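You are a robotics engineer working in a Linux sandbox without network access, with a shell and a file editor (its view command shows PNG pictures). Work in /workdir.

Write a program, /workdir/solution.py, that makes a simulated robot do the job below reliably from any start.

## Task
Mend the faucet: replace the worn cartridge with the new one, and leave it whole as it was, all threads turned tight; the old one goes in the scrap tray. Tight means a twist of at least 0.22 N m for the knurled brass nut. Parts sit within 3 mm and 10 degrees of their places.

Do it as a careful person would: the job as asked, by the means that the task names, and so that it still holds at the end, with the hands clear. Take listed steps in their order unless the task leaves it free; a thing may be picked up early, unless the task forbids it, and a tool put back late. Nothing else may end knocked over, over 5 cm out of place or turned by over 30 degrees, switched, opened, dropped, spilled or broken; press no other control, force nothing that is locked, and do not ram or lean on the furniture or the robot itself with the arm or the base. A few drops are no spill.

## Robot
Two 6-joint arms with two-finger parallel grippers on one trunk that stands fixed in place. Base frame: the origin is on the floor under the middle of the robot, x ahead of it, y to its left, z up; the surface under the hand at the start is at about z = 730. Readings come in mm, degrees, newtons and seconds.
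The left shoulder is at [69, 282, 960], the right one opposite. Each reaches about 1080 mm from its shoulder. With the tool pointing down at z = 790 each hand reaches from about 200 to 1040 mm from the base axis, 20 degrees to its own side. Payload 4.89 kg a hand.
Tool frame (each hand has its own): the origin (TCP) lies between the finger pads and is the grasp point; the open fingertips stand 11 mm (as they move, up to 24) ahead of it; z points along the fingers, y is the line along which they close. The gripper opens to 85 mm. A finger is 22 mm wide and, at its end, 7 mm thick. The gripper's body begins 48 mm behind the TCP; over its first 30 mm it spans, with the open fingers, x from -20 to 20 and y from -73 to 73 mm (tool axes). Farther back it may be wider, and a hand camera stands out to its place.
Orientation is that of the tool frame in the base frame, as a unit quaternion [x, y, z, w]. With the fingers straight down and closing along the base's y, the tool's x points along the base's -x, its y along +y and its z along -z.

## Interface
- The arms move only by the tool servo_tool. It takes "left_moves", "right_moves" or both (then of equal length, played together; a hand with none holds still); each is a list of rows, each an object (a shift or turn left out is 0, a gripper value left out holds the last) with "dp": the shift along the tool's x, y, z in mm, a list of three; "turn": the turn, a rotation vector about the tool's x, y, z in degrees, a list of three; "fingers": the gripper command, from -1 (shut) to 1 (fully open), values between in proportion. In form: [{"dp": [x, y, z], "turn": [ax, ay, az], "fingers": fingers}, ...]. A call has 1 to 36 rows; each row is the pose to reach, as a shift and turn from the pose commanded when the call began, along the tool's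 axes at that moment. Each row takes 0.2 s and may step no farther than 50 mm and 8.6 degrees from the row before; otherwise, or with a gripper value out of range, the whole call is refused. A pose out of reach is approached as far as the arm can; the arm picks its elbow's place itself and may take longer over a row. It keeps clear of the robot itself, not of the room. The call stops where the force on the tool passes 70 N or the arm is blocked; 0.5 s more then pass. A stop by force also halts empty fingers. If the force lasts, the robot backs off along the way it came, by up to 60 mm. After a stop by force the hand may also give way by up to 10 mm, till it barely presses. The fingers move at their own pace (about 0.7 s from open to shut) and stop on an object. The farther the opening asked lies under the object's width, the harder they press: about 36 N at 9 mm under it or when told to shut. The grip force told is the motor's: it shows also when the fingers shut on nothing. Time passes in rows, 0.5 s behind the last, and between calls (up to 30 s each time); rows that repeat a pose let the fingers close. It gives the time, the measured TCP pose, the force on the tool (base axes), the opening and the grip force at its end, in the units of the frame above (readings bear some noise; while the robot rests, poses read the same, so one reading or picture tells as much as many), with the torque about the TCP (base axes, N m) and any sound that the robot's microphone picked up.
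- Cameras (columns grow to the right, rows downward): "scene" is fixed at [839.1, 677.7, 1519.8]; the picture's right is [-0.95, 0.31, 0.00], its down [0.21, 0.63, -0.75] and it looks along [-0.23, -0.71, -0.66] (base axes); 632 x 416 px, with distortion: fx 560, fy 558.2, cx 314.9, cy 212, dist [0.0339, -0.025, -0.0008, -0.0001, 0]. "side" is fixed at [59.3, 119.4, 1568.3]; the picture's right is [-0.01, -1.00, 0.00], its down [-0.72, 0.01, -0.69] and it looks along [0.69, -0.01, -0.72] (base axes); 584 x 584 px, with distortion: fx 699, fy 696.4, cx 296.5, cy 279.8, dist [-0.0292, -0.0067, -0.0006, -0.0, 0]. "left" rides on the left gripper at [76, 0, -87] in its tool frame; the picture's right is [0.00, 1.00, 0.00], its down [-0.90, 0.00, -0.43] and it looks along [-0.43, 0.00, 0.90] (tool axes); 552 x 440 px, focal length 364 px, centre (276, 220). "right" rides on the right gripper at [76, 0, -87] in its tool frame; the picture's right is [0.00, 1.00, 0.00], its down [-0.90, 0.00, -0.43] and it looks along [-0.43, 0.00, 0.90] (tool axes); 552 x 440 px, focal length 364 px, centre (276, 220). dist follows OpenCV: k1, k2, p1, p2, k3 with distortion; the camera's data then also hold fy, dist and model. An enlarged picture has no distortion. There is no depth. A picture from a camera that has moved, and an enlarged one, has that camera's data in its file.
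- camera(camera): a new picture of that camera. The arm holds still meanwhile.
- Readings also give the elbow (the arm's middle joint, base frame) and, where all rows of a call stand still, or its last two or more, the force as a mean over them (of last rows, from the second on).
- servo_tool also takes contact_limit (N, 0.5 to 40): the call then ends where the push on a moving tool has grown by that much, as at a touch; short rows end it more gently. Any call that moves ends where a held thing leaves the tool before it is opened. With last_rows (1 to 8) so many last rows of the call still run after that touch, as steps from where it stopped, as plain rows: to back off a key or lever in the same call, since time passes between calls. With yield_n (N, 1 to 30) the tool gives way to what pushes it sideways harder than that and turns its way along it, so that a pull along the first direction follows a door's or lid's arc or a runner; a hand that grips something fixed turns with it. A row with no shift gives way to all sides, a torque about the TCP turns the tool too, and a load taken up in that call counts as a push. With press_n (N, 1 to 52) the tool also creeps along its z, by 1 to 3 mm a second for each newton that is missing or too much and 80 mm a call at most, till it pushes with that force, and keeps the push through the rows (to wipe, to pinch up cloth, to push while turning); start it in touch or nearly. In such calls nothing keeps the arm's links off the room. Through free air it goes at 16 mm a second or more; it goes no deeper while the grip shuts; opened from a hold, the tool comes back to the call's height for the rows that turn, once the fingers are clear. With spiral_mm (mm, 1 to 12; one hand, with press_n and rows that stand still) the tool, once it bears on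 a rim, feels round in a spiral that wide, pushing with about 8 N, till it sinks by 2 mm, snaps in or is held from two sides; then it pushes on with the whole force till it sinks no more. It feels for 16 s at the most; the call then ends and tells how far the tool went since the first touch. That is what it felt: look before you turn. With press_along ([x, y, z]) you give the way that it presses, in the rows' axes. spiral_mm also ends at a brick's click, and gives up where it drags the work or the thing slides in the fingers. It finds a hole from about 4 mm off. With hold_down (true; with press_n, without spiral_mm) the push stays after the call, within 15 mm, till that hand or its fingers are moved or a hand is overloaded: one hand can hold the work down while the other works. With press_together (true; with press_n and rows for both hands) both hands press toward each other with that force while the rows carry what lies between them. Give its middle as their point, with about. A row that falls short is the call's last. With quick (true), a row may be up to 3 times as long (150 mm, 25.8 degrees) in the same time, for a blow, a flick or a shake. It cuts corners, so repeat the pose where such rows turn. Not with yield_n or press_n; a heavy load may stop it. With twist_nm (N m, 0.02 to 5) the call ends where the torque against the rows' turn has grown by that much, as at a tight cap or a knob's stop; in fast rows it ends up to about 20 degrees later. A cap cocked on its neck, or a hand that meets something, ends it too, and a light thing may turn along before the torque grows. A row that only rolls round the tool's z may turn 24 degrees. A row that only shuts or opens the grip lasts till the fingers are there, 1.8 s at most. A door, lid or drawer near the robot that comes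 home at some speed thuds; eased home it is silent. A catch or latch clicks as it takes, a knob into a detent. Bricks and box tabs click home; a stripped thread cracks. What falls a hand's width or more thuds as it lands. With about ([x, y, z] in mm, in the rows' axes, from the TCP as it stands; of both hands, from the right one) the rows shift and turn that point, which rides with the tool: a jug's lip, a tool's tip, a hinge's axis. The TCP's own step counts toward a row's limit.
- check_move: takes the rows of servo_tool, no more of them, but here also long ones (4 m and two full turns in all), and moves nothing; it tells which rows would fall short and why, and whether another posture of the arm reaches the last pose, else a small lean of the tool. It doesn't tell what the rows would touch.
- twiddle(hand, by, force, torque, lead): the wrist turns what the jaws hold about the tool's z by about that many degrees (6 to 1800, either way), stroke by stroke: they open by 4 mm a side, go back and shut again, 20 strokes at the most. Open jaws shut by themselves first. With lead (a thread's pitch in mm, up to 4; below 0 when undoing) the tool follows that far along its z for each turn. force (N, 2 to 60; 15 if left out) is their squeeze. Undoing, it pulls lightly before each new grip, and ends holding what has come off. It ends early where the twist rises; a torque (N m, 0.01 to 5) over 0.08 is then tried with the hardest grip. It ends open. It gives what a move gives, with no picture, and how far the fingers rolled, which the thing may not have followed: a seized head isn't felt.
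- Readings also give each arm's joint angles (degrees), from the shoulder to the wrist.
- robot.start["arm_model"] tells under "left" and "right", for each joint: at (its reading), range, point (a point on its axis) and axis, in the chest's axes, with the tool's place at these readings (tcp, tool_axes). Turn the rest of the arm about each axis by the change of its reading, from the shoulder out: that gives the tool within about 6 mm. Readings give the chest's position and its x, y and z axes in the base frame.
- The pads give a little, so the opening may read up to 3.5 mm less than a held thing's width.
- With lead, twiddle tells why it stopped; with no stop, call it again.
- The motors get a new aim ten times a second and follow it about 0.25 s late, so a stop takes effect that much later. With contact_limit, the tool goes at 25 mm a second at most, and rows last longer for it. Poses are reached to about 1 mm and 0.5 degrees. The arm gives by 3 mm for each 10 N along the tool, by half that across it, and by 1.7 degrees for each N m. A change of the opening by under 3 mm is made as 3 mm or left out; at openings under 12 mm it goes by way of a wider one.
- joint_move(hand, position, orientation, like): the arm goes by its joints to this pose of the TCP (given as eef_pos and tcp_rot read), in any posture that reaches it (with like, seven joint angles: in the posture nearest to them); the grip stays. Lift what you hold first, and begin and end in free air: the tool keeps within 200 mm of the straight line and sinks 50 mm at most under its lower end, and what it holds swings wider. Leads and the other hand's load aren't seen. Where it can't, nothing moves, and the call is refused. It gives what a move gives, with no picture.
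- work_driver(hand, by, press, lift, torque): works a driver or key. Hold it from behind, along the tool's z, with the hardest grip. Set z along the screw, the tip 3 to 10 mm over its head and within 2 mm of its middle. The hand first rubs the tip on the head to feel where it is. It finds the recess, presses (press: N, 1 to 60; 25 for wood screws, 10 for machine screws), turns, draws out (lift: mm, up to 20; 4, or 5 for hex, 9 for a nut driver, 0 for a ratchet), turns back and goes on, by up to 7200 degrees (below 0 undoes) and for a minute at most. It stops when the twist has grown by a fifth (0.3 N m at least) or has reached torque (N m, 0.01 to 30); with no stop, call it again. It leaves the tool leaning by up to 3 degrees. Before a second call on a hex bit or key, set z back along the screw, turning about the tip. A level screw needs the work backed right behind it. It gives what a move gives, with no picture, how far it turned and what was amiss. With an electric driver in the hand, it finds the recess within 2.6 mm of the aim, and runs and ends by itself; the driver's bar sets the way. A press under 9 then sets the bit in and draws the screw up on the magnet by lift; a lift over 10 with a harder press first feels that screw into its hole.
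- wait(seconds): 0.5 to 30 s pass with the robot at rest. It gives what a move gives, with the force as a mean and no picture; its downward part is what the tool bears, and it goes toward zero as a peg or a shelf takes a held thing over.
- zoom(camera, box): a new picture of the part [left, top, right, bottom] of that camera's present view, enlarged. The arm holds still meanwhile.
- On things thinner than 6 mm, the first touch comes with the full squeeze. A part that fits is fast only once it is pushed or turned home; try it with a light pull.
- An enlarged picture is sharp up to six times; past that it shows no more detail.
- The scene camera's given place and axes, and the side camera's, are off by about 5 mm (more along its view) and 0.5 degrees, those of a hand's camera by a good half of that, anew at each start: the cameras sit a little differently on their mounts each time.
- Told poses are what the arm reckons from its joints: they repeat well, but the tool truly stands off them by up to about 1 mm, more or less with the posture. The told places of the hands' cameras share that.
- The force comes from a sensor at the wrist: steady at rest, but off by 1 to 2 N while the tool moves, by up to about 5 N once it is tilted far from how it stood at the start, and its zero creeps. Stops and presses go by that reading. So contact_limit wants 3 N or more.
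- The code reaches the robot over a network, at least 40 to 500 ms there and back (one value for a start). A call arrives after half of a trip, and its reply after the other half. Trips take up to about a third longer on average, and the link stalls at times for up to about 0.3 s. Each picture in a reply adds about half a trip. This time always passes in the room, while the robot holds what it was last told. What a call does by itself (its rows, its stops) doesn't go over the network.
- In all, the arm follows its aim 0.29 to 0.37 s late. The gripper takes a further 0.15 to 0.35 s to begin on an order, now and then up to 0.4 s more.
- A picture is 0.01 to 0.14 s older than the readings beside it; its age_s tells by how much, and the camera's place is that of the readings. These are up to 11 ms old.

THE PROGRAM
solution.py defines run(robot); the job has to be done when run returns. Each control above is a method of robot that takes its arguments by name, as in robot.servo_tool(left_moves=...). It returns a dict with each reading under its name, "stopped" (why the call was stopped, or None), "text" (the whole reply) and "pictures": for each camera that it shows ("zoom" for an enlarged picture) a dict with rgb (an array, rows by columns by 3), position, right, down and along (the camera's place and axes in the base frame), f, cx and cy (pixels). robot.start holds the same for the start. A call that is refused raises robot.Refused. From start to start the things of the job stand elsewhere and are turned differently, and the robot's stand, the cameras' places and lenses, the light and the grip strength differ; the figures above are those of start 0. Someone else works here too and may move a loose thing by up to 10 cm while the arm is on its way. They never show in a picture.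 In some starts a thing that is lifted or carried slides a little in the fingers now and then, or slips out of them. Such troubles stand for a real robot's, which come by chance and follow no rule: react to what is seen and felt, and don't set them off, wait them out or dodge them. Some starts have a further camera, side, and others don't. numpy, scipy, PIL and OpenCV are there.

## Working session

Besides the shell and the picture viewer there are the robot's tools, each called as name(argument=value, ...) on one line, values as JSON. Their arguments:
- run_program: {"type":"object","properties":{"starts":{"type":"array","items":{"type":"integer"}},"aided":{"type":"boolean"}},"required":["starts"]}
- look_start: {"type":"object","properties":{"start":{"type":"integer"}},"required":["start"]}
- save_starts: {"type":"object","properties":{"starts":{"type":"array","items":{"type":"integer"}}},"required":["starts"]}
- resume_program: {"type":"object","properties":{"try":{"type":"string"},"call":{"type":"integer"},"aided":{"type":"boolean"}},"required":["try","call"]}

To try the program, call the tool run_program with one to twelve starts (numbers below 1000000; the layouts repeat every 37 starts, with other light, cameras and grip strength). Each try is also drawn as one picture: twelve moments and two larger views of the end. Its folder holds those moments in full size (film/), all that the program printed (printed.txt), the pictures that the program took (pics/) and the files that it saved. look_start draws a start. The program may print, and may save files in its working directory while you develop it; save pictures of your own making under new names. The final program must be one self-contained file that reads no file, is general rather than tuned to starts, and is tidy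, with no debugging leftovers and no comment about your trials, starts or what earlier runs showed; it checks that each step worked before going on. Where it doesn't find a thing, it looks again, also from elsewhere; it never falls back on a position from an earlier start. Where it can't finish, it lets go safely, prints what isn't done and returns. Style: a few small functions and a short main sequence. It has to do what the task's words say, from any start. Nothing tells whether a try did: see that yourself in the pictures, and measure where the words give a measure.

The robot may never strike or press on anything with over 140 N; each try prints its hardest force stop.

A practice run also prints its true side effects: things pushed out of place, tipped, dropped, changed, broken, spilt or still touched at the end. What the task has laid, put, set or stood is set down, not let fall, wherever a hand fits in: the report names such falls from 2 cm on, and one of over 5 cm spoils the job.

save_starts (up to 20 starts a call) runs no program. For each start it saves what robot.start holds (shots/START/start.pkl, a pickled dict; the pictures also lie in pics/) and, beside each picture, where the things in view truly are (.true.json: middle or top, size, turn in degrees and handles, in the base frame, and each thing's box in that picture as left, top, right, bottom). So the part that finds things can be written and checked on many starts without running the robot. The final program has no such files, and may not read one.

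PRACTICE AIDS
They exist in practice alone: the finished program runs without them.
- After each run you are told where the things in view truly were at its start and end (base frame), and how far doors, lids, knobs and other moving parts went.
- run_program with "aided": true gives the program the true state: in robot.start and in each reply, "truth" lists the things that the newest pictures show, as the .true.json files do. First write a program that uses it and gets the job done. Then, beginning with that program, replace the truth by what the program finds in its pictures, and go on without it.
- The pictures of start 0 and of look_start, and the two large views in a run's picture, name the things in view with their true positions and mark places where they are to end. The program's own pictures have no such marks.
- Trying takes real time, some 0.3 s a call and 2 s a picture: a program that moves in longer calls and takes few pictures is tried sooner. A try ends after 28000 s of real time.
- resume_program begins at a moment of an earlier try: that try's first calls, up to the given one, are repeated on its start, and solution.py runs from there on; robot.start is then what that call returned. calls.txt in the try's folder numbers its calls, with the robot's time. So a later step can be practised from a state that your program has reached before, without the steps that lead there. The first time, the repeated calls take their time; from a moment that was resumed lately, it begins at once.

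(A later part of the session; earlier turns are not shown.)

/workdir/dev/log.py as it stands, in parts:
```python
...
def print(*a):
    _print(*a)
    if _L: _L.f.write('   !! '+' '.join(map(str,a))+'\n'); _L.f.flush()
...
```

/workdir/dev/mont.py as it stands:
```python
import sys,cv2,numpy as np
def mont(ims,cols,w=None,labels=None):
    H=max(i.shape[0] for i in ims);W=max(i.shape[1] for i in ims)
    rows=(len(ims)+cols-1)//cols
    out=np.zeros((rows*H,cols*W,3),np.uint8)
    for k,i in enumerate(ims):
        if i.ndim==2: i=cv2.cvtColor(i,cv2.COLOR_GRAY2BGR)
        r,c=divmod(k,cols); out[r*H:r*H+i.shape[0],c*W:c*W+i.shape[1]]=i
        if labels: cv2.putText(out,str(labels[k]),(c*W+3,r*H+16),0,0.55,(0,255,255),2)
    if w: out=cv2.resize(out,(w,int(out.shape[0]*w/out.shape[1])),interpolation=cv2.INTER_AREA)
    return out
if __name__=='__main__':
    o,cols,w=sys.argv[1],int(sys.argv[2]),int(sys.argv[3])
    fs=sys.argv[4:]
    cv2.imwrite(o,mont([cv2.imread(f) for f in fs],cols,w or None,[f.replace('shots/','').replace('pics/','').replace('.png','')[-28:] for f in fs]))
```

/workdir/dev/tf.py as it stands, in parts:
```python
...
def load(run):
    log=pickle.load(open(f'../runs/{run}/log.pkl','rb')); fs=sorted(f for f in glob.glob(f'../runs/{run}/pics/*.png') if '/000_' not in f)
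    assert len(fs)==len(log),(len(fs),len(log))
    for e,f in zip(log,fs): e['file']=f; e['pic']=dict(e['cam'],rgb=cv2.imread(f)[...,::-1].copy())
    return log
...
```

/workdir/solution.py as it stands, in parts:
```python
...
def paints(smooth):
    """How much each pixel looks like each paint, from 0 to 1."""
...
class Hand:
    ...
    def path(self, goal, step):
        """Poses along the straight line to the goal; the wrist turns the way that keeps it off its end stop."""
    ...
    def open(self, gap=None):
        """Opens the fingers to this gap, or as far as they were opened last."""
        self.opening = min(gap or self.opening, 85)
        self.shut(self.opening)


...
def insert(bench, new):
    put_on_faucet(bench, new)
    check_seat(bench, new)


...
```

```bash
cd /workdir; cat src/e_moves.py; ls runs
```

```text
# ---------------------------------------------------------------- choosing grips and places

MARGIN, STEEPEST, ROCKING = 12, 58, 25


def way_is_free(bench, part, pose, grip):
    """Whether the open hand gets to this grip on the part at this pose; at a seat only the main one, from above."""
    tool, seated = pose @ grip.pose, part.on_faucet(pose) and tilt(pose) < 4
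    if lean(tool) > (5 if seated else STEEPEST) or (seated and grip.hand is bench.helper):
        return False
    return (dots(gripper(grip.width), tool)[:, 2].min() > TABLE + 1
            and grip.hand.gets_in(tool, grip.width + MARGIN, [(part.solids, pose)] + bench.things(part)))


def rest_for(part, grip, angle):
    """The part's rest at this tilt in which the grip comes most nearly from above."""
    return min(part.rests(angle), key=lambda rest: (rest @ grip.pose)[2, 2])


def headings(bench, part, grip, place, rest):
    """The poses of the part in this rest and place that the grip has room for, the least turned first."""
    poses = [shift(*place) @ turn(z=yaw) @ rest for yaw in range(0, 360, 30) if lean(rest @ grip.pose) < STEEPEST]
    poses.sort(key=lambda pose: -np.trace(inv(part.pose) @ pose))
    return (pose for pose in poses if way_is_free(bench, part, pose, grip))


def openness(bench, part, places):
    """How far each of these places on the table, and the air over it, is from all other things."""
    return np.min([distance(places + (0, 0, z), *thing) for thing in bench.things(part) for z in (15, 60, 100)], axis=0)


def free_places(bench, part):
    """Places on the table round the faucet; first the roomy ones well within reach, far from edges and the spout."""
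    offsets = np.array([apply(turn(z=a), (r, 0, 0)) for r in (105, 125, 145, 165, 190) for a in ALL_ROUND])
    places = apply(bench.faucet, offsets)
    room = openness(bench, part, places)
    spare = np.array([bench.main.posture(above(shift(*place) @ DOWN))[0] for place in places])
    edge = -distance(places, [BARE_TOP], bench.faucet)
    spout = np.linalg.norm(offsets - (-170, 0, 0), axis=1)
    merit = (np.minimum(room, 70) + 0.1 * np.minimum(spare, 120) + 0.3 * edge + 0.3 * np.minimum(spout, 160)
             - 0.1 * np.linalg.norm(offsets, axis=1))
    return [places[k] for k in np.argsort(-merit) if room[k] > 35 and edge[k] > 60]


def tilts(part):
    """The tilts to set the part down at, best first: upright, so that it rocks upright, or no worse than it lies."""
    return sorted(angle for angle in (ROCKING, *part.lies) if angle < tilt(part.pose) + 20)


def free_spots(bench, part, angles, grip):
    """Poses at these tilts on the bare table, clear of all else, from which the part can be got more upright."""
    for angle in angles:
        rest = rest_for(part, grip, angle)
        if lean(rest @ grip.pose) > STEEPEST:
            continue
        better, limit = (90, 48) if angle > 90 else (ROCKING, 48) if angle == 90 else (0, 1)
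        onward = [hold._replace(hand=hand) for hand in (bench.main, bench.helper)[:2 if better else 1]
                  for hold in part.holds
                  if not hold.makeshift and lean(rest_for(part, hold, better) @ hold.pose) < limit]
        for place in free_places(bench, part):
            for pose in headings(bench, part, grip, place, rest):
                lying = upright(pose) if angle == ROCKING else pose
                if (distance([pose[:3, 3]], [BARE_TOP], bench.faucet) < -50
                        and all(clearance((part.solids, shift(z=z) @ pose), bench.things(part)) > 12 for z in (0, -30))
                        and any(way_is_free(bench, part, lying, hold) for hold in onward)):
                    yield pose


def choose(bench, part, goals):
    """The handiest grip that has room both where the part is and at one of its goals, or None."""
    def effort(grip):
        tool = part.pose @ grip.pose
        return (2000 * (1 + tool[2, 2] + bench.missed(tool) + grip.makeshift + (grip.hand is bench.helper))
                + abs(grip.hand.posture(tool)[1]) - 30 * grip.pose[0, 0])

    for grip in sorted((hold._replace(hand=hand) for hold in part.holds for hand in bench.hands.values()), key=effort):
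        if way_is_free(bench, part, part.pose, grip) and next(goals(grip), None) is not None:
            return grip


def pushes(bench, part):
    """Straight pushes with shut fingertips that bring the part further into the open, as (hand, start, end)."""
    belly, things = apply(part.pose, (0, 0, 16)), bench.things(part)
    moves = np.array([apply(turn(z=a), (far, 0, 0)) for far in (25, 50) for a in ALL_ROUND])
    places = np.r_[belly[:2], TABLE] + moves
    merit = np.minimum(openness(bench, part, places), 70) - 0.3 * np.linalg.norm(places - bench.faucet[:3, 3], axis=1)
    for move in moves[np.argsort(-merit)]:
        gaps = [clearance((part.solids, shift(*move * k / 5) @ shift(z=2) @ part.pose), things) for k in range(6)]
        if min(gaps) < min(gaps[0], 0) - 1:
            continue
        offsets = belly - dots(part.solids, part.pose)
        behind = (offsets @ unit(move))[abs(offsets @ np.cross(unit(move), (0, 0, 1))) < 14].max() + 16
        for hand, pitch, up, yaw in product((bench.main, bench.helper), (0, 20, 40, 55), (-6, 2, 10), ALL_ROUND[::3]):
            tips = shift(*belly - behind * unit(move) + (0, 0, up)) @ turn(z=bearing(move) + yaw)
            start = grips(tips, 24, 0, [0], [pitch])[0].pose
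            end = shift(*move + 8 * unit(move)) @ start
            if (not bench.missed(start) and hand.gets_in(start, 0, things + [(part.solids, part.pose)])
                    and hand.gets_in(end, 0, things)):
                yield hand, start, end


# ---------------------------------------------------------------- taking and setting down

def holds(hand, grip):
    return grip.width - 4.5 < hand.gap < grip.width + 5


def lowest(bench, part, tool):
    """The least height for the tool, on the line of its fingers, at which hand and part pass over all things there."""
    things, offset = bench.things(part), inv(part.grip.pose)
    for height in np.arange(tool[2, 3] - part.bottom(tool @ offset) + TABLE + 60, TRAVEL + 20, 5):
        pose = above(tool, height)
        if (clearance((part.solids, pose @ offset), things) > 17
                and bench.hand.keeps_off(pose, part.grip.width, things, 10)):
            break
    return height


def carry(bench, part, tool):
    """Brings the hand over this pose, with the part no higher than the things along the way demand."""
    hand = bench.hand
    way = [hand.aim] + hand.path(tool, 14)
    needs = maximum_filter1d([lowest(bench, part, pose) for pose in way], 3)
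    way = [above(pose, max(needs - 17 * abs(np.arange(len(way)) - k))) for k, pose in enumerate(way)]
    if abs(way[0] - hand.aim).max() > 2:
        hand.go(way[0])
    if not np.allclose(way[0], way[-1], atol=(0.02, 0.02, 0.02, 2)):
        hand.go(way[-1], way=way[1:])
    if not holds(hand, part.grip):
        raise Trouble(f"the {part.name} slipped out")


def lift(bench, part, grip):
    hand = bench.hand
    if not holds(hand, grip):
        raise Trouble(f"the {part.name} is not in the fingers")
    part.grip = grip._replace(hand=hand)
    hand.go(shift(z=30) @ hand.aim, step=4)
    carry(bench, part, hand.aim)


def take(bench, part, grip):
    """Goes to the part, makes sure that it is still there, and picks it up."""
    hand = grip.hand
    bench.use(hand)
    note('grip', part, grip.width, part.pose @ grip.pose @ DOWN)
    bench.misses.append(part.pose @ grip.pose)
    hand.go(above(part.pose @ grip.pose))
    hand.open(grip.width + MARGIN)
    hand.go(part.pose @ grip.pose @ shift(z=-70))
    if not bench.confirm(part):
        raise Trouble(f"the {part.name} is not where it was")
    tool = part.pose @ grip.pose
    if hand.follow(hand.path(tool @ shift(z=-3), 6), contact_limit=10):
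        raise Trouble(f"the fingers met something on the way to the {part.name}")
    hand.settle(tool)
    hand.shut()
    if holds(hand, grip):
        bench.misses.pop()
    lift(bench, part, grip)


def let_go(bench, part):
    hand = bench.hand
    if part.grip:
        part.pose, part.grip = hand.pose @ inv(part.grip.pose), None
    hand.open()
    hand.draw_back()


def set_down(bench, part, goals):
    """Sets the held part down, by touch, at the first of its goals that is seen to be free."""
    hand = bench.hand
    for _ in range(4):
        goal = next(goals(part.grip), None)
        if goal is None:
            raise Trouble(f"there is no room to set the {part.name} down")
        carry(bench, part, goal @ part.grip.pose)
        if not bench.glance(part):
            break
    bench.measure(part)
    hand.go(shift(z=25) @ goal @ part.grip.pose)
    if not hand.feel(35) or not holds(hand, part.grip):
        raise Trouble(f"the {part.name} did not come to stand")
    let_go(bench, part)
    bench.keep_track(part)


def push_free(bench, part):
    hand, start, end = next(pushes(bench, part), (None,) * 3)
    if hand is None:
        raise Trouble(f"the {part.name} can be neither gripped nor pushed where it lies")
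    note('push', part, 0, start, inv(start) @ end)
    bench.misses.append(start)
    bench.use(hand)
    hand.go(above(start))
    hand.shut()
    hand.go(start @ shift(z=-50))
    if not hand.follow(hand.path(start, 6), contact_limit=8):
        hand.follow(hand.path(end, 6), contact_limit=15)
    hand.draw_back()
    hand.open(85)
    bench.find(part)


def move_aside(bench, part):
    """Picks the part up and sets it down on a free spot, as nearly upright as a grip allows; else pushes it free."""
    for angle in tilts(part):
        spots = partial(free_spots, bench, part, [angle])
        grip = choose(bench, part, spots)
        if grip:
            take(bench, part, grip)
            return set_down(bench, part, spots)
    push_free(bench, part)


def fetch(bench, part, goals):
    """Gets the part into the hand in a grip that suits its goals; where none does, it first sets it down afresh."""
    for _ in range(5):
        grip = choose(bench, part, goals)
        if grip:
            return take(bench, part, grip)
        move_aside(bench, part)
    raise Trouble(f"no grip on the {part.name} suits its place")


def put_on_faucet(bench, part, raised_by=0):
    """Fetches the part, lowers it into its place by touch and lets go."""
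    def goals(grip):
        if part is bench.nut:
            return headings(bench, part, grip, seat[:3, 3], np.eye(4))
        return iter([seat] * way_is_free(bench, part, seat, grip))

    hand, seat = bench.hand, bench.faucet @ shift(z=part.seat + raised_by)
    fetch(bench, part, goals)
    goal = next(goals(part.grip))
    for offset in ((0, 0), (0, 0), (1.5, 0), (-1.5, 0), (0, 1.5), (0, -1.5)):
        carry(bench, part, goal @ part.grip.pose)
        if not bench.measure(part):
            raise Trouble(f"the {part.name} sits askew in the fingers")
        tool = goal @ part.grip.pose
        carry(bench, part, tool)
        hand.settle(shift(*offset) @ at_height(tool, hand.aim[2, 3] - 9))
        hand.feel((hand.aim - tool)[2, 3] + 4, limit=12)
        note('lowered', part, (hand.pose - tool)[2, 3], hand.pose @ inv(part.grip.pose))
        if not holds(hand, part.grip):
            raise Trouble(f"the {part.name} slipped out")
        if (hand.pose - tool)[2, 3] < 3.5:
            return let_go(bench, part)
    raise Trouble(f"the {part.name} does not go into its place")


def check_seat(bench, part):
    """Makes sure, by a picture from above, that the part sits where it belongs."""
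    part.pose = seat = bench.faucet @ shift(z=part.seat)
    seen = bench.confirm(part, (1, 1, 4, 0, 0, 5, 0))
    error = inv(seat) @ part.pose
    note('seat', part, seen, part.pose, error)
    if not seen or np.linalg.norm(error[:3, 3]) > 3 or (part is not bench.nut and abs(bearing(error[:, 0])) > 4):
        raise Trouble(f"the {part.name} does not sit in its place")


# ---------------------------------------------------------------- the steps of the job

STROKE = 310
LEAD = 1.5 * STROKE / 360
THREAD = 5
TIGHT = 0.45


def park(bench, part):
    """Sees to it that the part stands beside the faucet."""
    if part.grip:
        set_down(bench, part, partial(free_spots, bench, part, tilts(part)))
    for _ in range(5):
        if not part.on_faucet() and tilt(part.pose) < 6:
            return
        move_aside(bench, part)
    raise Trouble(f"the {part.name} does not come to stand")


def grip_nut(bench, roll, height, gap=0):
    """Rolls the open hand, which stands over the faucet, to the start of a stroke and shuts it on the nut."""
    hand = bench.hand
    hand.open(70)
    hand.roll(hand.posture(hand.aim)[1] - roll)
    hand.settle(hand.rolled(bench.faucet @ shift(z=height + 24) @ DOWN, roll))
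    hand.shut(gap)
    if not holds(hand, bench.nut.holds[0]):
        raise Trouble("the nut is not between the fingers")


def unscrew(bench, nut):
    """Undoes the nut, if it is on its thread, till a light pull lifts it, and sets it down."""
    hand, height = bench.hand, nut.pose[2, 3] - TABLE
    if nut.on_faucet() and tilt(nut.pose) < 8 and height < nut.seat + THREAD + 3:
        hand.go(above(hand.rolled(bench.faucet @ DOWN, -STROKE / 2)))
        for stroke in range(10):
            grip_nut(bench, -STROKE / 2, min(height + stroke * LEAD, nut.seat + THREAD))
            hand.roll(-STROKE, -LEAD)
            before = hand.pose
            hand.send([{"dp": [0, 0, -4]}] * 3)
            note('pull', nut, (hand.pose - before)[2, 3], None)
            if (hand.pose - before)[2, 3] > 2:
                break
            hand.send([{"dp": [0, 0, 4]}])
        else:
            raise Trouble("the nut does not come off")
        nut.pose = hand.pose @ inv(nut.holds[0].pose)
        lift(bench, nut, nut.holds[0])
    park(bench, nut)


def scrap(bench, worn):
    def in_tray(grip):
        for angle in (0, 90):
            yield from headings(bench, worn, grip, apply(tray.pose, (0, 0, 4)), rest_for(worn, grip, angle))

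    tray = bench.tray
    fetch(bench, worn, in_tray)
    set_down(bench, worn, in_tray)
    bench.keep_track(tray)
    if abs(dots(WORN, inv(tray.pose) @ worn.pose)[:, :2]).max() > 60:
        raise Trouble("the worn cartridge is not in the tray")


def insert(bench, new):
    put_on_faucet(bench, new)
    check_seat(bench, new)


def screw_on(bench, nut):
    """Starts the nut afresh, runs it down in a light grip and tightens it in a hard one."""
    hand = bench.hand
    unscrew(bench, nut)
    put_on_faucet(bench, nut, THREAD)
    for stroke in range(8):
        grip_nut(bench, STROKE / 2, nut.seat + max(THREAD - stroke * LEAD, 0), gap=50)
        hand.send([{"dp": [0, 0, 1.5]}])
        if hand.roll(STROKE, LEAD, step=12, twist_nm=0.15):
            break
    grip_nut(bench, 60, nut.seat)
    for _ in range(90):
        twist = hand.reading("torque")[2]
        if twist > TIGHT:
            break
        hand.roll(1 if twist > 0.12 else 2)
    else:
        raise Trouble("the nut does not get tight")
    let_go(bench, nut)
    check_seat(bench, nut)


def push_on(bench, handle):
    """Sets the handle on the stem and presses it with a fingertip till it snaps home."""
    hand = bench.hand
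    hand.heard = ""
    put_on_faucet(bench, handle)
    over_hub = bench.faucet @ shift(z=handle.seat + HUB_HEIGHT + 8) @ DOWN
    slanted = [hand.rolled(over_hub, roll) @ turn(x=15) @ shift(0, -7, -24) for roll in (90, -90)]
    tool = max(slanted, key=lambda pose: hand.posture(pose)[0])
    hand.go(above(tool))
    hand.shut()
    hand.settle(tool)
    hand.feel(14)
    for force in (30, 40, 46, 52):
        if "snap" not in hand.heard:
            hand.send([{}] * 12, press_n=force, press_along=(-hand.aim[2, :3]).tolist())
    hand.go(shift(z=20) @ hand.aim)
    hand.open(70)
    hand.go(above(hand.rolled(over_hub, hand.posture(tool)[1])))
    if "snap" not in hand.heard:
        raise Trouble("the handle did not snap home")
    check_seat(bench, handle)


def free_hand(bench, part):
    """Sets down what the hand still holds, or else opens it, and draws it back."""
    hand = bench.hand
    if part.grip and holds(hand, part.grip):
        part.pose = hand.pose @ inv(part.grip.pose)
        park(bench, part)
    else:
        let_go(bench, part)


def persist(bench, step, part):
    """Does a step on a part; after a mishap it frees the hand, finds the part again and starts afresh."""
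    mishaps = 0
    while mishaps < 8:
        try:
            if mishaps:
                free_hand(bench, part)
                bench.find(part)
            return step(bench, part)
        except (Trouble, bench.robot.Refused) as trouble:
            print(f"A mishap: {trouble}.")
            mishaps += 4 if isinstance(trouble, Lost) else 1
    free_hand(bench, part)
    raise Trouble(f"the work on the {part.name} failed again and again")


def give_up(bench):
    """Lowers whatever is still held till it touches, and lets go of it."""
    for part in bench.parts:
        if part.grip:
            bench.hand.feel(bench.hand.aim[2, 3] - TABLE)
            let_go(bench, part)


def run(robot):
    bench = Bench(robot)
    to_do = [("take the handle off", park, bench.handle),
             ("unscrew the nut", unscrew, bench.nut),
             ("put the worn cartridge in the tray", scrap, bench.worn),
             ("put the new cartridge in", insert, bench.new),
             ("screw the nut tight", screw_on, bench.nut),
             ("press the handle on", push_on, bench.handle)]
    try:
        get_ready(bench)
        while to_do:
            persist(bench, *to_do[0][1:])
            to_do.pop(0)
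        print("The faucet is mended.")
        bench.hand.stand_by()
    except (Trouble, robot.Refused) as trouble:
        print(f"Stopped: {trouble}. Not done: {', '.join(step[0] for step in to_do) or 'nothing'}.")
        give_up(bench)
003_start9
004_start0
005_start0
006_start0
007_start0
008_start0
009_start0
010_start0
011_start0
011_start24
012_start0
012_start12
012_start4
013_start1
013_start10
013_start11
013_start13
013_start2
013_start3
013_start4
013_start5
013_start6
013_start7
013_start8
013_start9
014_start2
015_start14
015_start15
015_start16
015_start17
015_start3
015_start4
015_start5
015_start6
016_start13
016_start14
016_start15
016_start16
016_start17
016_start18
016_start19
016_start3
016_start4
016_start5
016_start6
016_start9
017_start0
017_start1
017_start10
017_start11
017_start12
017_start2
017_start7
017_start8
018_start20
018_start21
018_start22
018_start23
018_start25
018_start26
018_start27
018_start28
018_start3
018_start4
018_start5
018_start9
019_start0
019_start1
019_start10
019_start12
019_start20
019_start25
019_start26
019_start29
019_start5
019_start7
020_start12
020_start14
020_start17
020_start20
020_start22
020_start25
020_start26
020_start28
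020_start3
020_start4
020_start5
020_start7
021_start101
021_start102
021_start103
021_start104
021_start105
021_start30
021_start31
021_start32
021_start33
021_start34
021_start35
022_start102
022_start104
022_start32
023_start200
023_start201
023_start202
023_start203
023_start204
023_start205
023_start206
023_start207
023_start208
023_start209
023_start210
023_start211
```

```bash
cd /workdir; cp -r src old/src_v5; python3 dev/final.py; python3 -c "import solution; print('ok')"; grep -n "note\|log(" solution.py | head; awk 'length>120' solution.py | wc -l; cp solution.py old/solution_v5_final.py; df -h /workdir | tail -1
```

```text
unused local scores score
unused local scores score
unused local scores score
unused local scores score
1332 lines; over 125: []
ok
237:    warm, green = -np.diff(np.log(smooth + 8)).transpose(2, 0, 1)
260:        dy, dx = self.slopes = np.gradient(np.log(smooth + 30), axis=(0, 1))
408:    return sum(met) / (len(met) + 20) * np.exp(np.mean(np.log(0.15 + 0.85 * np.array(shares or [0.7]))))
807:        """Takes note of the loose things that show in a picture from here; returns whether any has moved."""
0
/dev/vda        252G  1.8G   80G   3% /
```

run_program(starts=[337,354,338,356,358,357,353,333,334,335,336,369])

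```text
start 337: the program ran to its end; ended at 619 s after 275 calls; force stops 0; side effects: none; picture: runs/024_start337/film.png
truly, at the start (base frame, mm): new cartridge middle [973.0, 12.0, 765.0], turned -85.0 degrees; knurled brass nut middle [810.0, 40.0, 831.0], turned -180.0 degrees; faucet handle middle [810.0, 2.0, 874.0], turned -180.0 degrees; scrap tray top [651.0, 43.0, 734.0], turned -161.0 degrees; faucet leaflet middle [810.0, -284.0, 987.0], turned -180.0 degrees; scrap tray middle [651.0, 43.0, 745.0], turned -161.0 degrees; spare battery middle [890.0, -530.0, 825.0], turned 90.0 degrees
truly, at the end (base frame, mm): new cartridge middle [811.0, 41.0, 841.0], turned 180.0 degrees; knurled brass nut middle [810.0, 40.0, 831.0], turned -23.0 degrees; faucet handle middle [810.0, 2.0, 874.0], turned 180.0 degrees; worn cartridge middle [651.0, 43.0, 769.0], turned -180.0 degrees; scrap tray top [651.0, 43.0, 734.0], turned -161.0 degrees
A mishap: the nut is not where it was.
The faucet is mended.

start 354: the program ran to its end; ended at 526 s after 250 calls; force stops 0; side effects: none; picture: runs/024_start354/film.png
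truly, at the start (base frame, mm): new cartridge middle [945.0, 79.0, 765.0], turned 71.0 degrees; knurled brass nut middle [810.0, 40.0, 831.0], turned -180.0 degrees; faucet handle middle [810.0, 2.0, 874.0], turned -180.0 degrees; scrap tray top [644.0, 66.0, 734.0], turned 174.0 degrees; faucet leaflet middle [810.0, -284.0, 987.0], turned -180.0 degrees; scrap tray middle [644.0, 66.0, 745.0], turned 174.0 degrees; battery charger middle [730.0, -530.0, 826.0], turned 90.0 degrees
truly, at the end (base frame, mm): new cartridge middle [810.0, 41.0, 841.0], turned 179.0 degrees; knurled brass nut middle [810.0, 40.0, 831.0], turned -36.0 degrees; faucet handle middle [810.0, 2.0, 874.0], turned 180.0 degrees; worn cartridge middle [642.0, 67.0, 769.0], turned -180.0 degrees; scrap tray top [644.0, 66.0, 734.0], turned 174.0 degrees
The faucet is mended.

start 338: the program ran to its end; ended at 160 s after 54 calls; force stops 0; side effects: none; picture: runs/024_start338/film.png
truly, at the start (base frame, mm): new cartridge middle [903.0, -85.0, 765.0], turned -168.0 degrees; knurled brass nut middle [760.0, -10.0, 831.0], turned -180.0 degrees; faucet handle middle [760.0, -48.0, 874.0], turned -180.0 degrees; scrap tray top [897.0, 40.0, 734.0], turned -6.0 degrees; faucet leaflet middle [755.0, -334.0, 987.0], turned 179.0 degrees
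truly, at the end (base frame, mm): new cartridge middle [903.0, -85.0, 765.0], turned -168.0 degrees; knurled brass nut middle [760.0, -10.0, 831.0], turned -180.0 degrees; faucet handle middle [760.0, -48.0, 874.0], turned -180.0 degrees; scrap tray top [897.0, 40.0, 734.0], turned -6.0 degrees; faucet leaflet middle [755.0, -334.0, 987.0], turned 179.0 degrees
Stopped: the faucet is nowhere to be seen. Not done: take the handle off, unscrew the nut, put the worn cartridge in the tray, put the new cartridge in, screw the nut tight, press the handle on.

start 356: the program ran to its end; ended at 505 s after 235 calls; force stops 0; side effects: none; picture: runs/024_start356/film.png
truly, at the start (base frame, mm): new cartridge middle [895.0, -69.0, 765.0], turned -173.0 degrees; knurled brass nut middle [757.0, -35.0, 831.0], turned -135.0 degrees; faucet handle middle [783.0, -62.0, 874.0], turned -135.0 degrees; scrap tray top [739.0, -201.0, 734.0], turned -104.0 degrees; scrap tray middle [739.0, -201.0, 745.0], turned -104.0 degrees; faucet leaflet middle [985.0, -264.0, 987.0], turned -135.0 degrees
truly, at the end (base frame, mm): new cartridge middle [755.0, -35.0, 841.0], turned -135.0 degrees; knurled brass nut middle [757.0, -35.0, 831.0], turned 36.0 degrees; faucet handle middle [783.0, -62.0, 874.0], turned -135.0 degrees; worn cartridge middle [739.0, -201.0, 769.0], turned -150.0 degrees; scrap tray top [739.0, -201.0, 734.0], turned -104.0 degrees
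truly, parts that move: spare battery catch slides from 0 (shut) to 4 (open) mm: -0 at the start, -0 to -0 on the way, -0 at the end
The faucet is mended.

start 358: the program ran to its end; ended at 517 s after 243 calls; force stops 0; side effects: none; picture: runs/024_start358/film.png
truly, at the start (base frame, mm): new cartridge middle [766.0, 145.0, 765.0], turned 125.0 degrees; knurled brass nut middle [660.0, -10.0, 831.0], turned -180.0 degrees; faucet handle middle [660.0, -48.0, 874.0], turned -180.0 degrees; scrap tray top [822.0, -35.0, 734.0], turned 86.0 degrees; faucet leaflet middle [660.0, -334.0, 987.0], turned -180.0 degrees
truly, at the end (base frame, mm): new cartridge middle [661.0, -9.0, 841.0], turned 180.0 degrees; knurled brass nut middle [660.0, -10.0, 831.0], turned -31.0 degrees; faucet handle middle [661.0, -48.0, 874.0], turned -179.0 degrees; worn cartridge middle [822.0, -36.0, 769.0], turned 120.0 degrees; scrap tray top [822.0, -35.0, 734.0], turned 86.0 degrees; faucet leaflet middle [660.0, -334.0, 987.0], turned -180.0 degrees; battery charger middle [580.0, -580.0, 826.0], turned 90.0 degrees
truly, parts that move: spare battery catch slides from 0 (shut) to 4 (open) mm: -0 at the start, -0 to -0 on the way, -0 at the end
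The faucet is mended.

start 357: the program ran to its end; ended at 480 s after 227 calls; force stops 0; side effects: none; picture: runs/024_start357/film.png
truly, at the start (base frame, mm): new cartridge middle [623.0, 215.0, 765.0], turned 116.0 degrees; knurled brass nut middle [651.0, 71.0, 831.0], turned -135.0 degrees; faucet handle middle [677.0, 44.0, 874.0], turned -135.0 degrees; scrap tray top [604.0, -106.0, 734.0], turned -154.0 degrees; faucet leaflet middle [879.0, -158.0, 987.0], turned -135.0 degrees; scrap tray middle [604.0, -106.0, 745.0], turned -154.0 degrees
truly, at the end (base frame, mm): new cartridge middle [650.0, 72.0, 841.0], turned -135.0 degrees; knurled brass nut middle [651.0, 71.0, 831.0], turned 13.0 degrees; faucet handle middle [677.0, 44.0, 874.0], turned -135.0 degrees; worn cartridge middle [601.0, -106.0, 769.0], turned -120.0 degrees; scrap tray top [604.0, -106.0, 734.0], turned -154.0 degrees
The faucet is mended.

start 353: the program ran to its end; ended at 517 s after 231 calls; force stops 0; side effects: none; picture: runs/024_start353/film.png
truly, at the start (base frame, mm): new cartridge middle [497.0, -451.0, 765.0], turned 75.0 degrees; knurled brass nut middle [610.0, -510.0, 831.0], turned -180.0 degrees; faucet handle middle [610.0, -548.0, 874.0], turned -180.0 degrees; scrap tray top [481.0, -566.0, 734.0], turned -174.0 degrees; scrap tray middle [481.0, -566.0, 745.0], turned -174.0 degrees; faucet leaflet middle [610.0, -833.0, 987.0], turned -180.0 degrees
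truly, at the end (base frame, mm): new cartridge middle [610.0, -509.0, 841.0], turned -180.0 degrees; knurled brass nut middle [610.0, -510.0, 831.0], turned -39.0 degrees; faucet handle middle [610.0, -548.0, 874.0], turned -180.0 degrees; worn cartridge middle [481.0, -565.0, 769.0], turned 180.0 degrees; scrap tray top [481.0, -566.0, 734.0], turned -174.0 degrees
The faucet is mended.

start 333: the program ran to its end; ended at 484 s after 217 calls; force stops 0; side effects: none; picture: runs/024_start333/film.png
truly, at the start (base frame, mm): new cartridge middle [605.0, 197.0, 765.0], turned -121.0 degrees; knurled brass nut middle [686.0, 106.0, 831.0], turned -135.0 degrees; faucet handle middle [713.0, 79.0, 874.0], turned -135.0 degrees; scrap tray top [540.0, 12.0, 734.0], turned -135.0 degrees; scrap tray middle [540.0, 12.0, 745.0], turned -135.0 degrees; blue breaker middle [810.0, 414.0, 764.0], turned -133.0 degrees; faucet leaflet middle [915.0, -123.0, 987.0], turned -135.0 degrees; white breaker middle [850.0, 454.0, 764.0], turned -136.0 degrees; blue breaker middle [887.0, 336.0, 764.0], turned -135.0 degrees; red breaker middle [891.0, 495.0, 764.0], turned -137.0 degrees
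truly, at the end (base frame, mm): new cartridge middle [685.0, 107.0, 841.0], turned -135.0 degrees; knurled brass nut middle [686.0, 106.0, 831.0], turned 36.0 degrees; faucet handle middle [713.0, 79.0, 874.0], turned -135.0 degrees; worn cartridge middle [540.0, 12.0, 769.0], turned -120.0 degrees; scrap tray top [540.0, 12.0, 734.0], turned -135.0 degrees
The faucet is mended.

start 334: the program ran to its end; ended at 560 s after 247 calls; force stops 0; side effects: none; picture: runs/024_start334/film.png
truly, at the start (base frame, mm): new cartridge middle [799.0, -25.0, 765.0], turned -172.0 degrees; knurled brass nut middle [710.0, 40.0, 831.0], turned -180.0 degrees; faucet handle middle [710.0, 2.0, 874.0], turned -180.0 degrees; scrap tray top [556.0, -13.0, 734.0], turned 164.0 degrees; faucet leaflet middle [710.0, -284.0, 987.0], turned -180.0 degrees; scrap tray middle [556.0, -13.0, 745.0], turned 164.0 degrees; spare battery catch middle [790.0, -480.0, 830.0], slid to -0.0 (shut 0.0, open 4.0)
truly, at the end (base frame, mm): new cartridge middle [710.0, 42.0, 841.0], turned 180.0 degrees; knurled brass nut middle [710.0, 40.0, 831.0], turned -33.0 degrees; faucet handle middle [715.0, 2.0, 874.0], turned -173.0 degrees; worn cartridge middle [555.0, -12.0, 769.0], turned -180.0 degrees; scrap tray top [556.0, -13.0, 734.0], turned 164.0 degrees; faucet leaflet middle [710.0, -284.0, 987.0], turned -180.0 degrees; battery charger middle [630.0, -530.0, 826.0], turned 90.0 degrees
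truly, parts that move: spare battery catch slides from 0 (shut) to 4 (open) mm: -0 at the start, -0 to -0 on the way, -0 at the end
A mishap: the nut is not in the fingers.
The faucet is mended.

start 335: the program ran to its end; ended at 576 s after 228 calls; force stops 0; side effects: none; picture: runs/024_start335/film.png
truly, at the start (base frame, mm): new cartridge middle [267.0, 657.0, 765.0], turned -175.0 degrees; knurled brass nut middle [410.0, 510.0, 831.0], turned -90.0 degrees; faucet handle middle [448.0, 510.0, 874.0], turned -90.0 degrees; scrap tray top [375.0, 387.0, 734.0], turned -83.0 degrees; blue breaker middle [280.0, 815.0, 764.0], turned -88.0 degrees; blue breaker middle [390.0, 815.0, 764.0], turned -90.0 degrees; white breaker middle [280.0, 872.0, 764.0], turned -91.0 degrees; red breaker middle [390.0, 872.0, 764.0], turned -90.0 degrees; red breaker middle [280.0, 930.0, 764.0], turned -92.0 degrees; white breaker middle [390.0, 930.0, 764.0], turned -88.0 degrees; red breaker middle [500.0, 815.0, 764.0], turned -92.0 degrees; blue breaker middle [500.0, 865.0, 764.0], turned -89.0 degrees; wide green breaker middle [500.0, 925.0, 764.0], turned -91.0 degrees
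truly, at the end (base frame, mm): new cartridge middle [409.0, 509.0, 841.0], turned -90.0 degrees; knurled brass nut middle [410.0, 510.0, 831.0], turned 50.0 degrees; faucet handle middle [448.0, 509.0, 874.0], turned -91.0 degrees; worn cartridge middle [374.0, 387.0, 769.0], turned -90.0 degrees; scrap tray top [375.0, 387.0, 734.0], turned -83.0 degrees; faucet leaflet middle [734.0, 510.0, 987.0], turned -90.0 degrees
The faucet is mended.

start 336: the program ran to its end; ended at 742 s after 312 calls; force stops 0; side effects: none; picture: runs/024_start336/film.png
truly, at the start (base frame, mm): new cartridge middle [800.0, 106.0, 765.0], turned -148.0 degrees; knurled brass nut middle [615.0, 35.0, 831.0], turned -135.0 degrees; faucet handle middle [642.0, 8.0, 874.0], turned -135.0 degrees; scrap tray top [575.0, -126.0, 734.0], turned -104.0 degrees; faucet leaflet middle [850.0, -191.0, 987.0], turned -135.0 degrees; scrap tray middle [575.0, -126.0, 745.0], turned -104.0 degrees; blue breaker middle [739.0, 343.0, 764.0], turned -133.0 degrees; blue breaker middle [817.0, 265.0, 764.0], turned -135.0 degrees; white breaker middle [779.0, 383.0, 764.0], turned -136.0 degrees
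truly, at the end (base frame, mm): new cartridge middle [614.0, 37.0, 841.0], turned -135.0 degrees; knurled brass nut middle [615.0, 35.0, 831.0], turned 15.0 degrees; faucet handle middle [642.0, 8.0, 874.0], turned -135.0 degrees; worn cartridge middle [575.0, -125.0, 769.0], turned -120.0 degrees; scrap tray top [575.0, -126.0, 734.0], turned -104.0 degrees
A mishap: a move was stopped: stopped in row 16 (left hand): the held thing left the tool; the commanded pose is now the measured one.
A mishap: the handle is not where it was.
The faucet is mended.

start 369: the program ran to its end; ended at 590 s after 248 calls; force stops 0; side effects: none; picture: runs/024_start369/film.png
truly, at the start (base frame, mm): new cartridge middle [464.0, -21.0, 765.0], turned -25.0 degrees; knurled brass nut middle [560.0, -10.0, 831.0], turned -180.0 degrees; faucet handle middle [560.0, -48.0, 874.0], turned -180.0 degrees; scrap tray top [620.0, -137.0, 734.0], turned 7.0 degrees; faucet leaflet middle [573.0, -334.0, 987.0], turned 180.0 degrees; scrap tray middle [620.0, -137.0, 745.0], turned 7.0 degrees
truly, at the end (base frame, mm): new cartridge middle [560.0, -8.0, 841.0], turned 179.0 degrees; knurled brass nut middle [560.0, -10.0, 831.0], turned -26.0 degrees; faucet handle middle [560.0, -48.0, 874.0], turned 179.0 degrees; worn cartridge middle [621.0, -137.0, 769.0], turned -120.0 degrees; scrap tray top [620.0, -137.0, 734.0], turned 7.0 degrees; faucet leaflet middle [573.0, -334.0, 987.0], turned 180.0 degrees; battery charger middle [480.0, -580.0, 826.0], turned 90.0 degrees; spare battery catch middle [640.0, -530.0, 830.0], slid to -0.0 (shut 0.0, open 4.0)
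truly, parts that move: spare battery catch slides from 0 (shut) to 4 (open) mm: -0 at the start, -0 to -0 on the way, -0 at the end
The faucet is mended.
```

```bash
cd /workdir; ls runs/024_start338 runs/024_start338/pics; cat runs/024_start338/calls.txt | cut -c1-200; cat dev/sh.py
```

```text
runs/024_start338:
calls.txt
film
film.png
pics
printed.txt
solution.py

runs/024_start338/pics:
000_left.json
000_left.png
000_right.json
000_right.png
000_scene.json
000_scene.png
000_side.json
000_side.png
001_zoom.json
001_zoom.png
003_zoom.json
003_zoom.png
004_zoom.json
004_zoom.png
005_zoom.json
005_zoom.png
006_zoom.json
006_zoom.png
008_zoom.json
008_zoom.png
009_zoom.json
009_zoom.png
010_zoom.json
010_zoom.png
011_zoom.json
011_zoom.png
013_zoom.json
013_zoom.png
020_scene.json
020_scene.png
021_right.json
021_right.png
022_left.json
022_left.png
023_side.json
023_side.png
024_zoom.json
024_zoom.png
026_zoom.json
026_zoom.png
027_zoom.json
027_zoom.png
028_zoom.json
028_zoom.png
029_zoom.json
029_zoom.png
031_zoom.json
031_zoom.png
032_zoom.json
032_zoom.png
033_zoom.json
033_zoom.png
034_zoom.json
034_zoom.png
036_zoom.json
036_zoom.png
042_scene.json
042_scene.png
043_right.json
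043_right.png
044_left.json
044_left.png
045_side.json
045_side.png
046_zoom.json
046_zoom.png
048_zoom.json
048_zoom.png
049_zoom.json
049_zoom.png
050_zoom.json
050_zoom.png
051_zoom.json
051_zoom.png
052_zoom.json
052_zoom.png
053_zoom.json
053_zoom.png
055_zoom.json
055_zoom.png
056_zoom.json
056_zoom.png
057_zoom.json
057_zoom.png
063_scene.json
063_scene.png
064_right.json
064_right.png
065_left.json
065_left.png
066_side.json
066_side.png
1 30.2 s zoom
2 30.7 s zoom
3 34.2 s zoom
4 34.7 s zoom
5 38.3 s zoom
6 38.8 s zoom
7 42.2 s zoom
8 42.6 s zoom
9 46.0 s zoom
10 46.4 s zoom
11 51.2 s servo_tool
12 54.2 s servo_tool
13 55.9 s servo_tool
14 58.8 s servo_tool
15 59.1 s camera
16 59.7 s camera
17 60.2 s camera
18 60.6 s camera
19 91.1 s zoom
20 91.6 s zoom
21 94.4 s zoom
22 94.9 s zoom
23 98.4 s zoom
24 98.9 s zoom
25 102.2 s zoom
26 102.8 s zoom
27 106.2 s zoom
28 106.6 s zoom
29 109.7 s servo_tool
30 110.9 s servo_tool
31 112.0 s servo_tool
32 113.2 s servo_tool
33 113.5 s camera
34 113.9 s camera
35 114.4 s camera
36 114.9 s camera
37 139.9 s zoom
38 140.3 s zoom
39 142.4 s zoom
40 142.9 s zoom
41 145.1 s zoom
42 145.6 s zoom
43 147.9 s zoom
44 148.4 s zoom
45 150.5 s zoom
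46 151.0 s zoom
47 154.0 s servo_tool
48 155.2 s servo_tool
49 156.3 s servo_tool
50 157.6 s servo_tool
51 158.0 s camera
52 158.4 s camera
53 159.0 s camera
54 159.4 s camera
# sh.py cols width run:n,n,... run:n...
import sys,cv2
from tf import load
from mont import mont
ims=[];lab=[]
for a in sys.argv[3:]:
    run,ns=a.split(':'); by={e['n']:e for e in load(run)}
    for n in ns.split(','): ims.append(by[int(n)]['pic']['rgb'][...,::-1]); lab.append(f'{run[-7:]} {n}')
cv2.imwrite('m1.png',mont(ims,int(sys.argv[1]),int(sys.argv[2]),lab))
```

View /workdir/runs/024_start338/film.png

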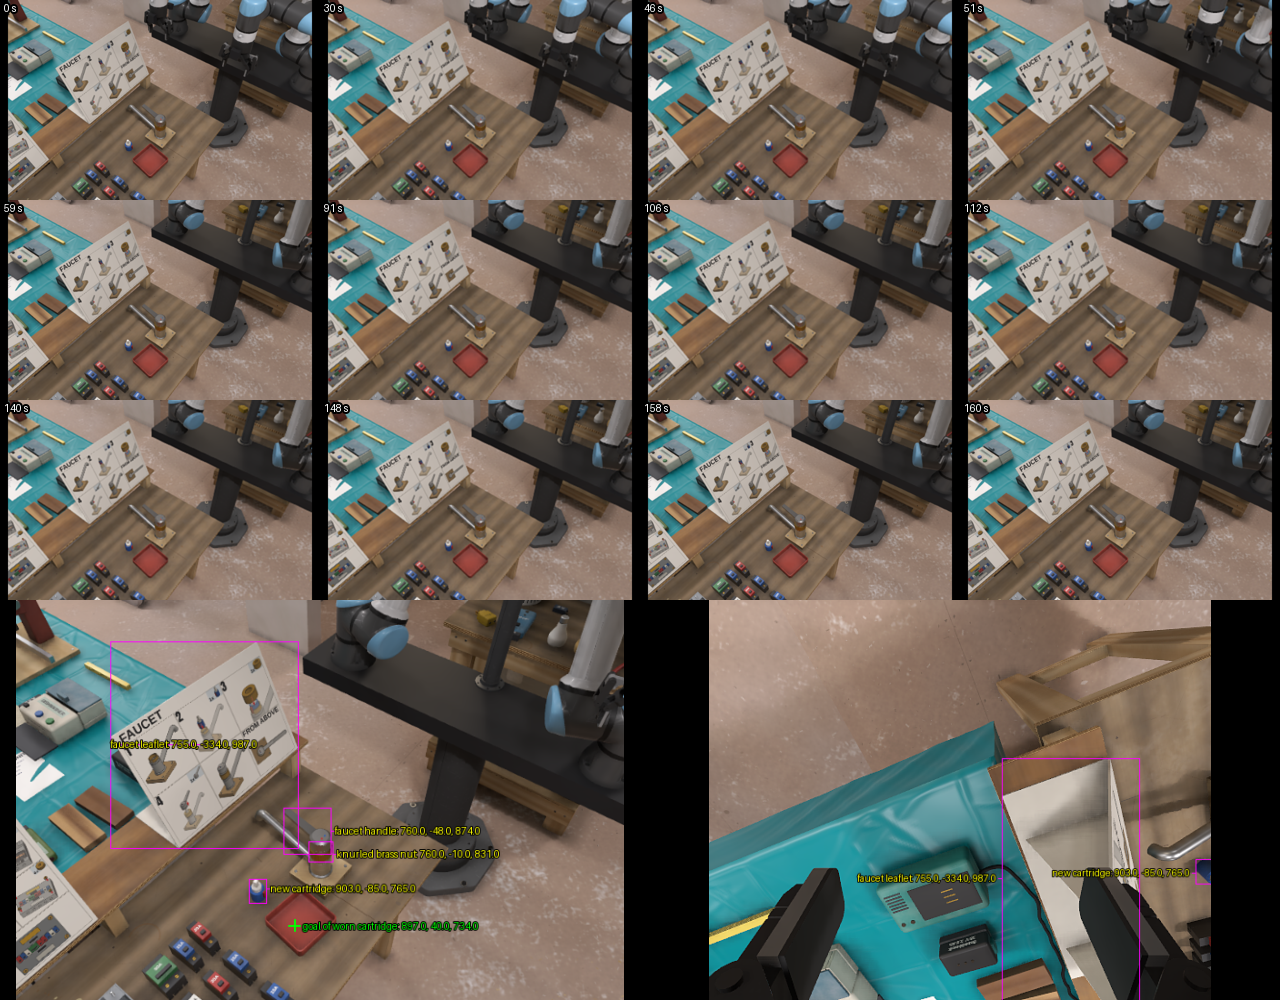

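```bash
cd /workdir; cat dev/util.py | head -60; cat dev/colours.py | head -60; cat runs/024_start338/pics/000_scene.json; ls shots | head -100 | tr '\n' ' '; cat > dev/w1.py <<'E'
import sys,json,cv2,numpy as np
sys.path.insert(0,'/workdir')
import solution as S
def pic(p):
    j=json.load(open(p+'.json')); 
    return j
d='/workdir/runs/024_start338/pics/'
ims=[]
for c in ('scene','side','left','right'):
    rgb=cv2.imread(d+'000_'+c+'.png')[...,::-1]
    sm=cv2.GaussianBlur(rgb.astype('f4'),(0,0),0.9)
    P=S.paints(sm)
    o=np.dstack([P['blue'],P['brass'],P['red']])*255
    im=np.hstack([rgb[...,::-1],o.astype('u1')])
    ims.append(cv2.resize(im,(1264,int(im.shape[0]*1264/im.shape[1]))))
cv2.imwrite('/workdir/dev/m1.png',np.vstack(ims))
E
python3 dev/w1.py
```

```text
import json,pickle,glob,numpy as np,cv2
from mont import mont
np.set_printoptions(suppress=True,precision=2,linewidth=200)
def start(s): return pickle.load(open(f'/workdir/shots/{s}/start.pkl','rb'))
def things(s):
    th={}
    for f in glob.glob(f'/workdir/shots/{s}/pics/*.true.json'):
        for t in json.load(open(f))['things']:
            if 'centre' in t: th[t['name']]=t
    return th
def loadpic(path):
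    p={k:(np.array(v) if isinstance(v,list) else v) for k,v in json.load(open(path+'.json')).items()}
    p['rgb']=cv2.imread(path+'.png')[...,::-1].copy(); return p
def proj(p,X):
    d=(np.asarray(X,float)-p['position'])@np.array([p['right'],p['down'],p['along']]).T
    x,y=d[...,0]/d[...,2],d[...,1]/d[...,2]
    if 'dist' in p:
        k1,k2,p1,p2,k3=p['dist']; r=x*x+y*y; g=1+k1*r+k2*r*r
        x,y=x*g+2*p1*x*y+p2*(r+2*x*x),y*g+p1*(r+2*y*y)+2*p2*x*y
    return np.stack([x*p['f']+p['cx'],y*p.get('fy',p['f'])+p['cy']],-1)
def Rz(a):
    c,s=np.cos(np.radians(a)),np.sin(np.radians(a)); return np.array([[c,-s,0],[s,c,0],[0,0,1.]])
from util import *
rng=np.random.default_rng(0)
cols=dict(nut=(0,200,255),plate=(120,200,200),table=(60,90,120),tray=(0,0,255),blue=(255,80,0),white=(255,255,255),htop=(0,255,0))
ims=[np.zeros((600,600,3),'u1') for _ in range(2)]
for s in range(36):
    d=start(s); T=things(s); n=T['knurled brass nut']; c=np.array(n['centre']); R=Rz(n['yaw']-90); o=np.r_[c[:2],730]
    for cam,p in d['pictures'].items():
        L=np.log(cv2.GaussianBlur(p['rgb'],(0,0),0.8)+8.); ch=np.dstack([L[...,0]-L[...,1],L[...,1]-L[...,2]])
        med=np.median(ch.reshape(-1,2)[L.reshape(-1,3).mean(1)>4],0)
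        def side(c,r,z):
            v=(p['position']-c)[:2]; a=np.arctan2(v[1],v[0])+rng.uniform(-.8,.8,6); return np.c_[c[0]+r*np.cos(a),c[1]+r*np.sin(a),np.full(6,z)]
        P=dict(nut=side(c,27,829),plate=np.array([[40,0,18],[0,40,18],[0,-40,18]])@R.T+o,table=np.array([[170,0,0],[-200,-90,0],[0,-250,0],[-200,90,0]])@R.T+o,htop=np.array([[-5,0,154]])@R.T+o)
        if 'scrap tray' in T: P['tray']=np.array(T['scrap tray']['centre'])+rng.uniform(-30,30,(6,3))*[1,1,0]
        k=np.array(T['new cartridge']['centre']); P['blue']=side(k,12,752)[:3]; P['white']=k[None]+[0,0,16]
        for nm,X in P.items():
            for u in proj(p,X).round().astype(int):
                if 0<=u[0]<ch.shape[1] and 0<=u[1]<ch.shape[0] and L[u[1],u[0]].mean()>3.5:
                    for im,v in zip(ims,(ch[u[1],u[0]],ch[u[1],u[0]]-med)):
                        cv2.circle(im,(int(250+v[0]*200),int(350-v[1]*200)),1,cols[nm],-1)
for im in ims:
    for k in np.arange(-1,2,.5):
        cv2.line(im,(int(250+k*200),0),(int(250+k*200),600),(160,160,160) if k==0 else (60,60,60)); cv2.line(im,(0,int(350-k*200)),(600,int(350-k*200)),(160,160,160) if k==0 else (60,60,60))
cv2.imwrite('m1.png',mont(ims,2))
{"position": [1319.1, 440.6, 1843.4], "right": [-0.617, 0.7869, 0.0], "down": [0.601, 0.4712, -0.6456], "along": [-0.508, -0.3983, -0.7637], "f": 560.0, "cx": 314.9, "cy": 212.0, "fy": 558.2, "dist": [0.0339, -0.025, -0.0008, -0.0001, 0], "model": "radial", "age_s": 0.035}0 1 10 11 12 13 14 15 16 17 18 19 2 20 21 22 23 24 25 26 27 28 29 3 30 31 32 33 34 35 4 5 6 7 8 9 
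```

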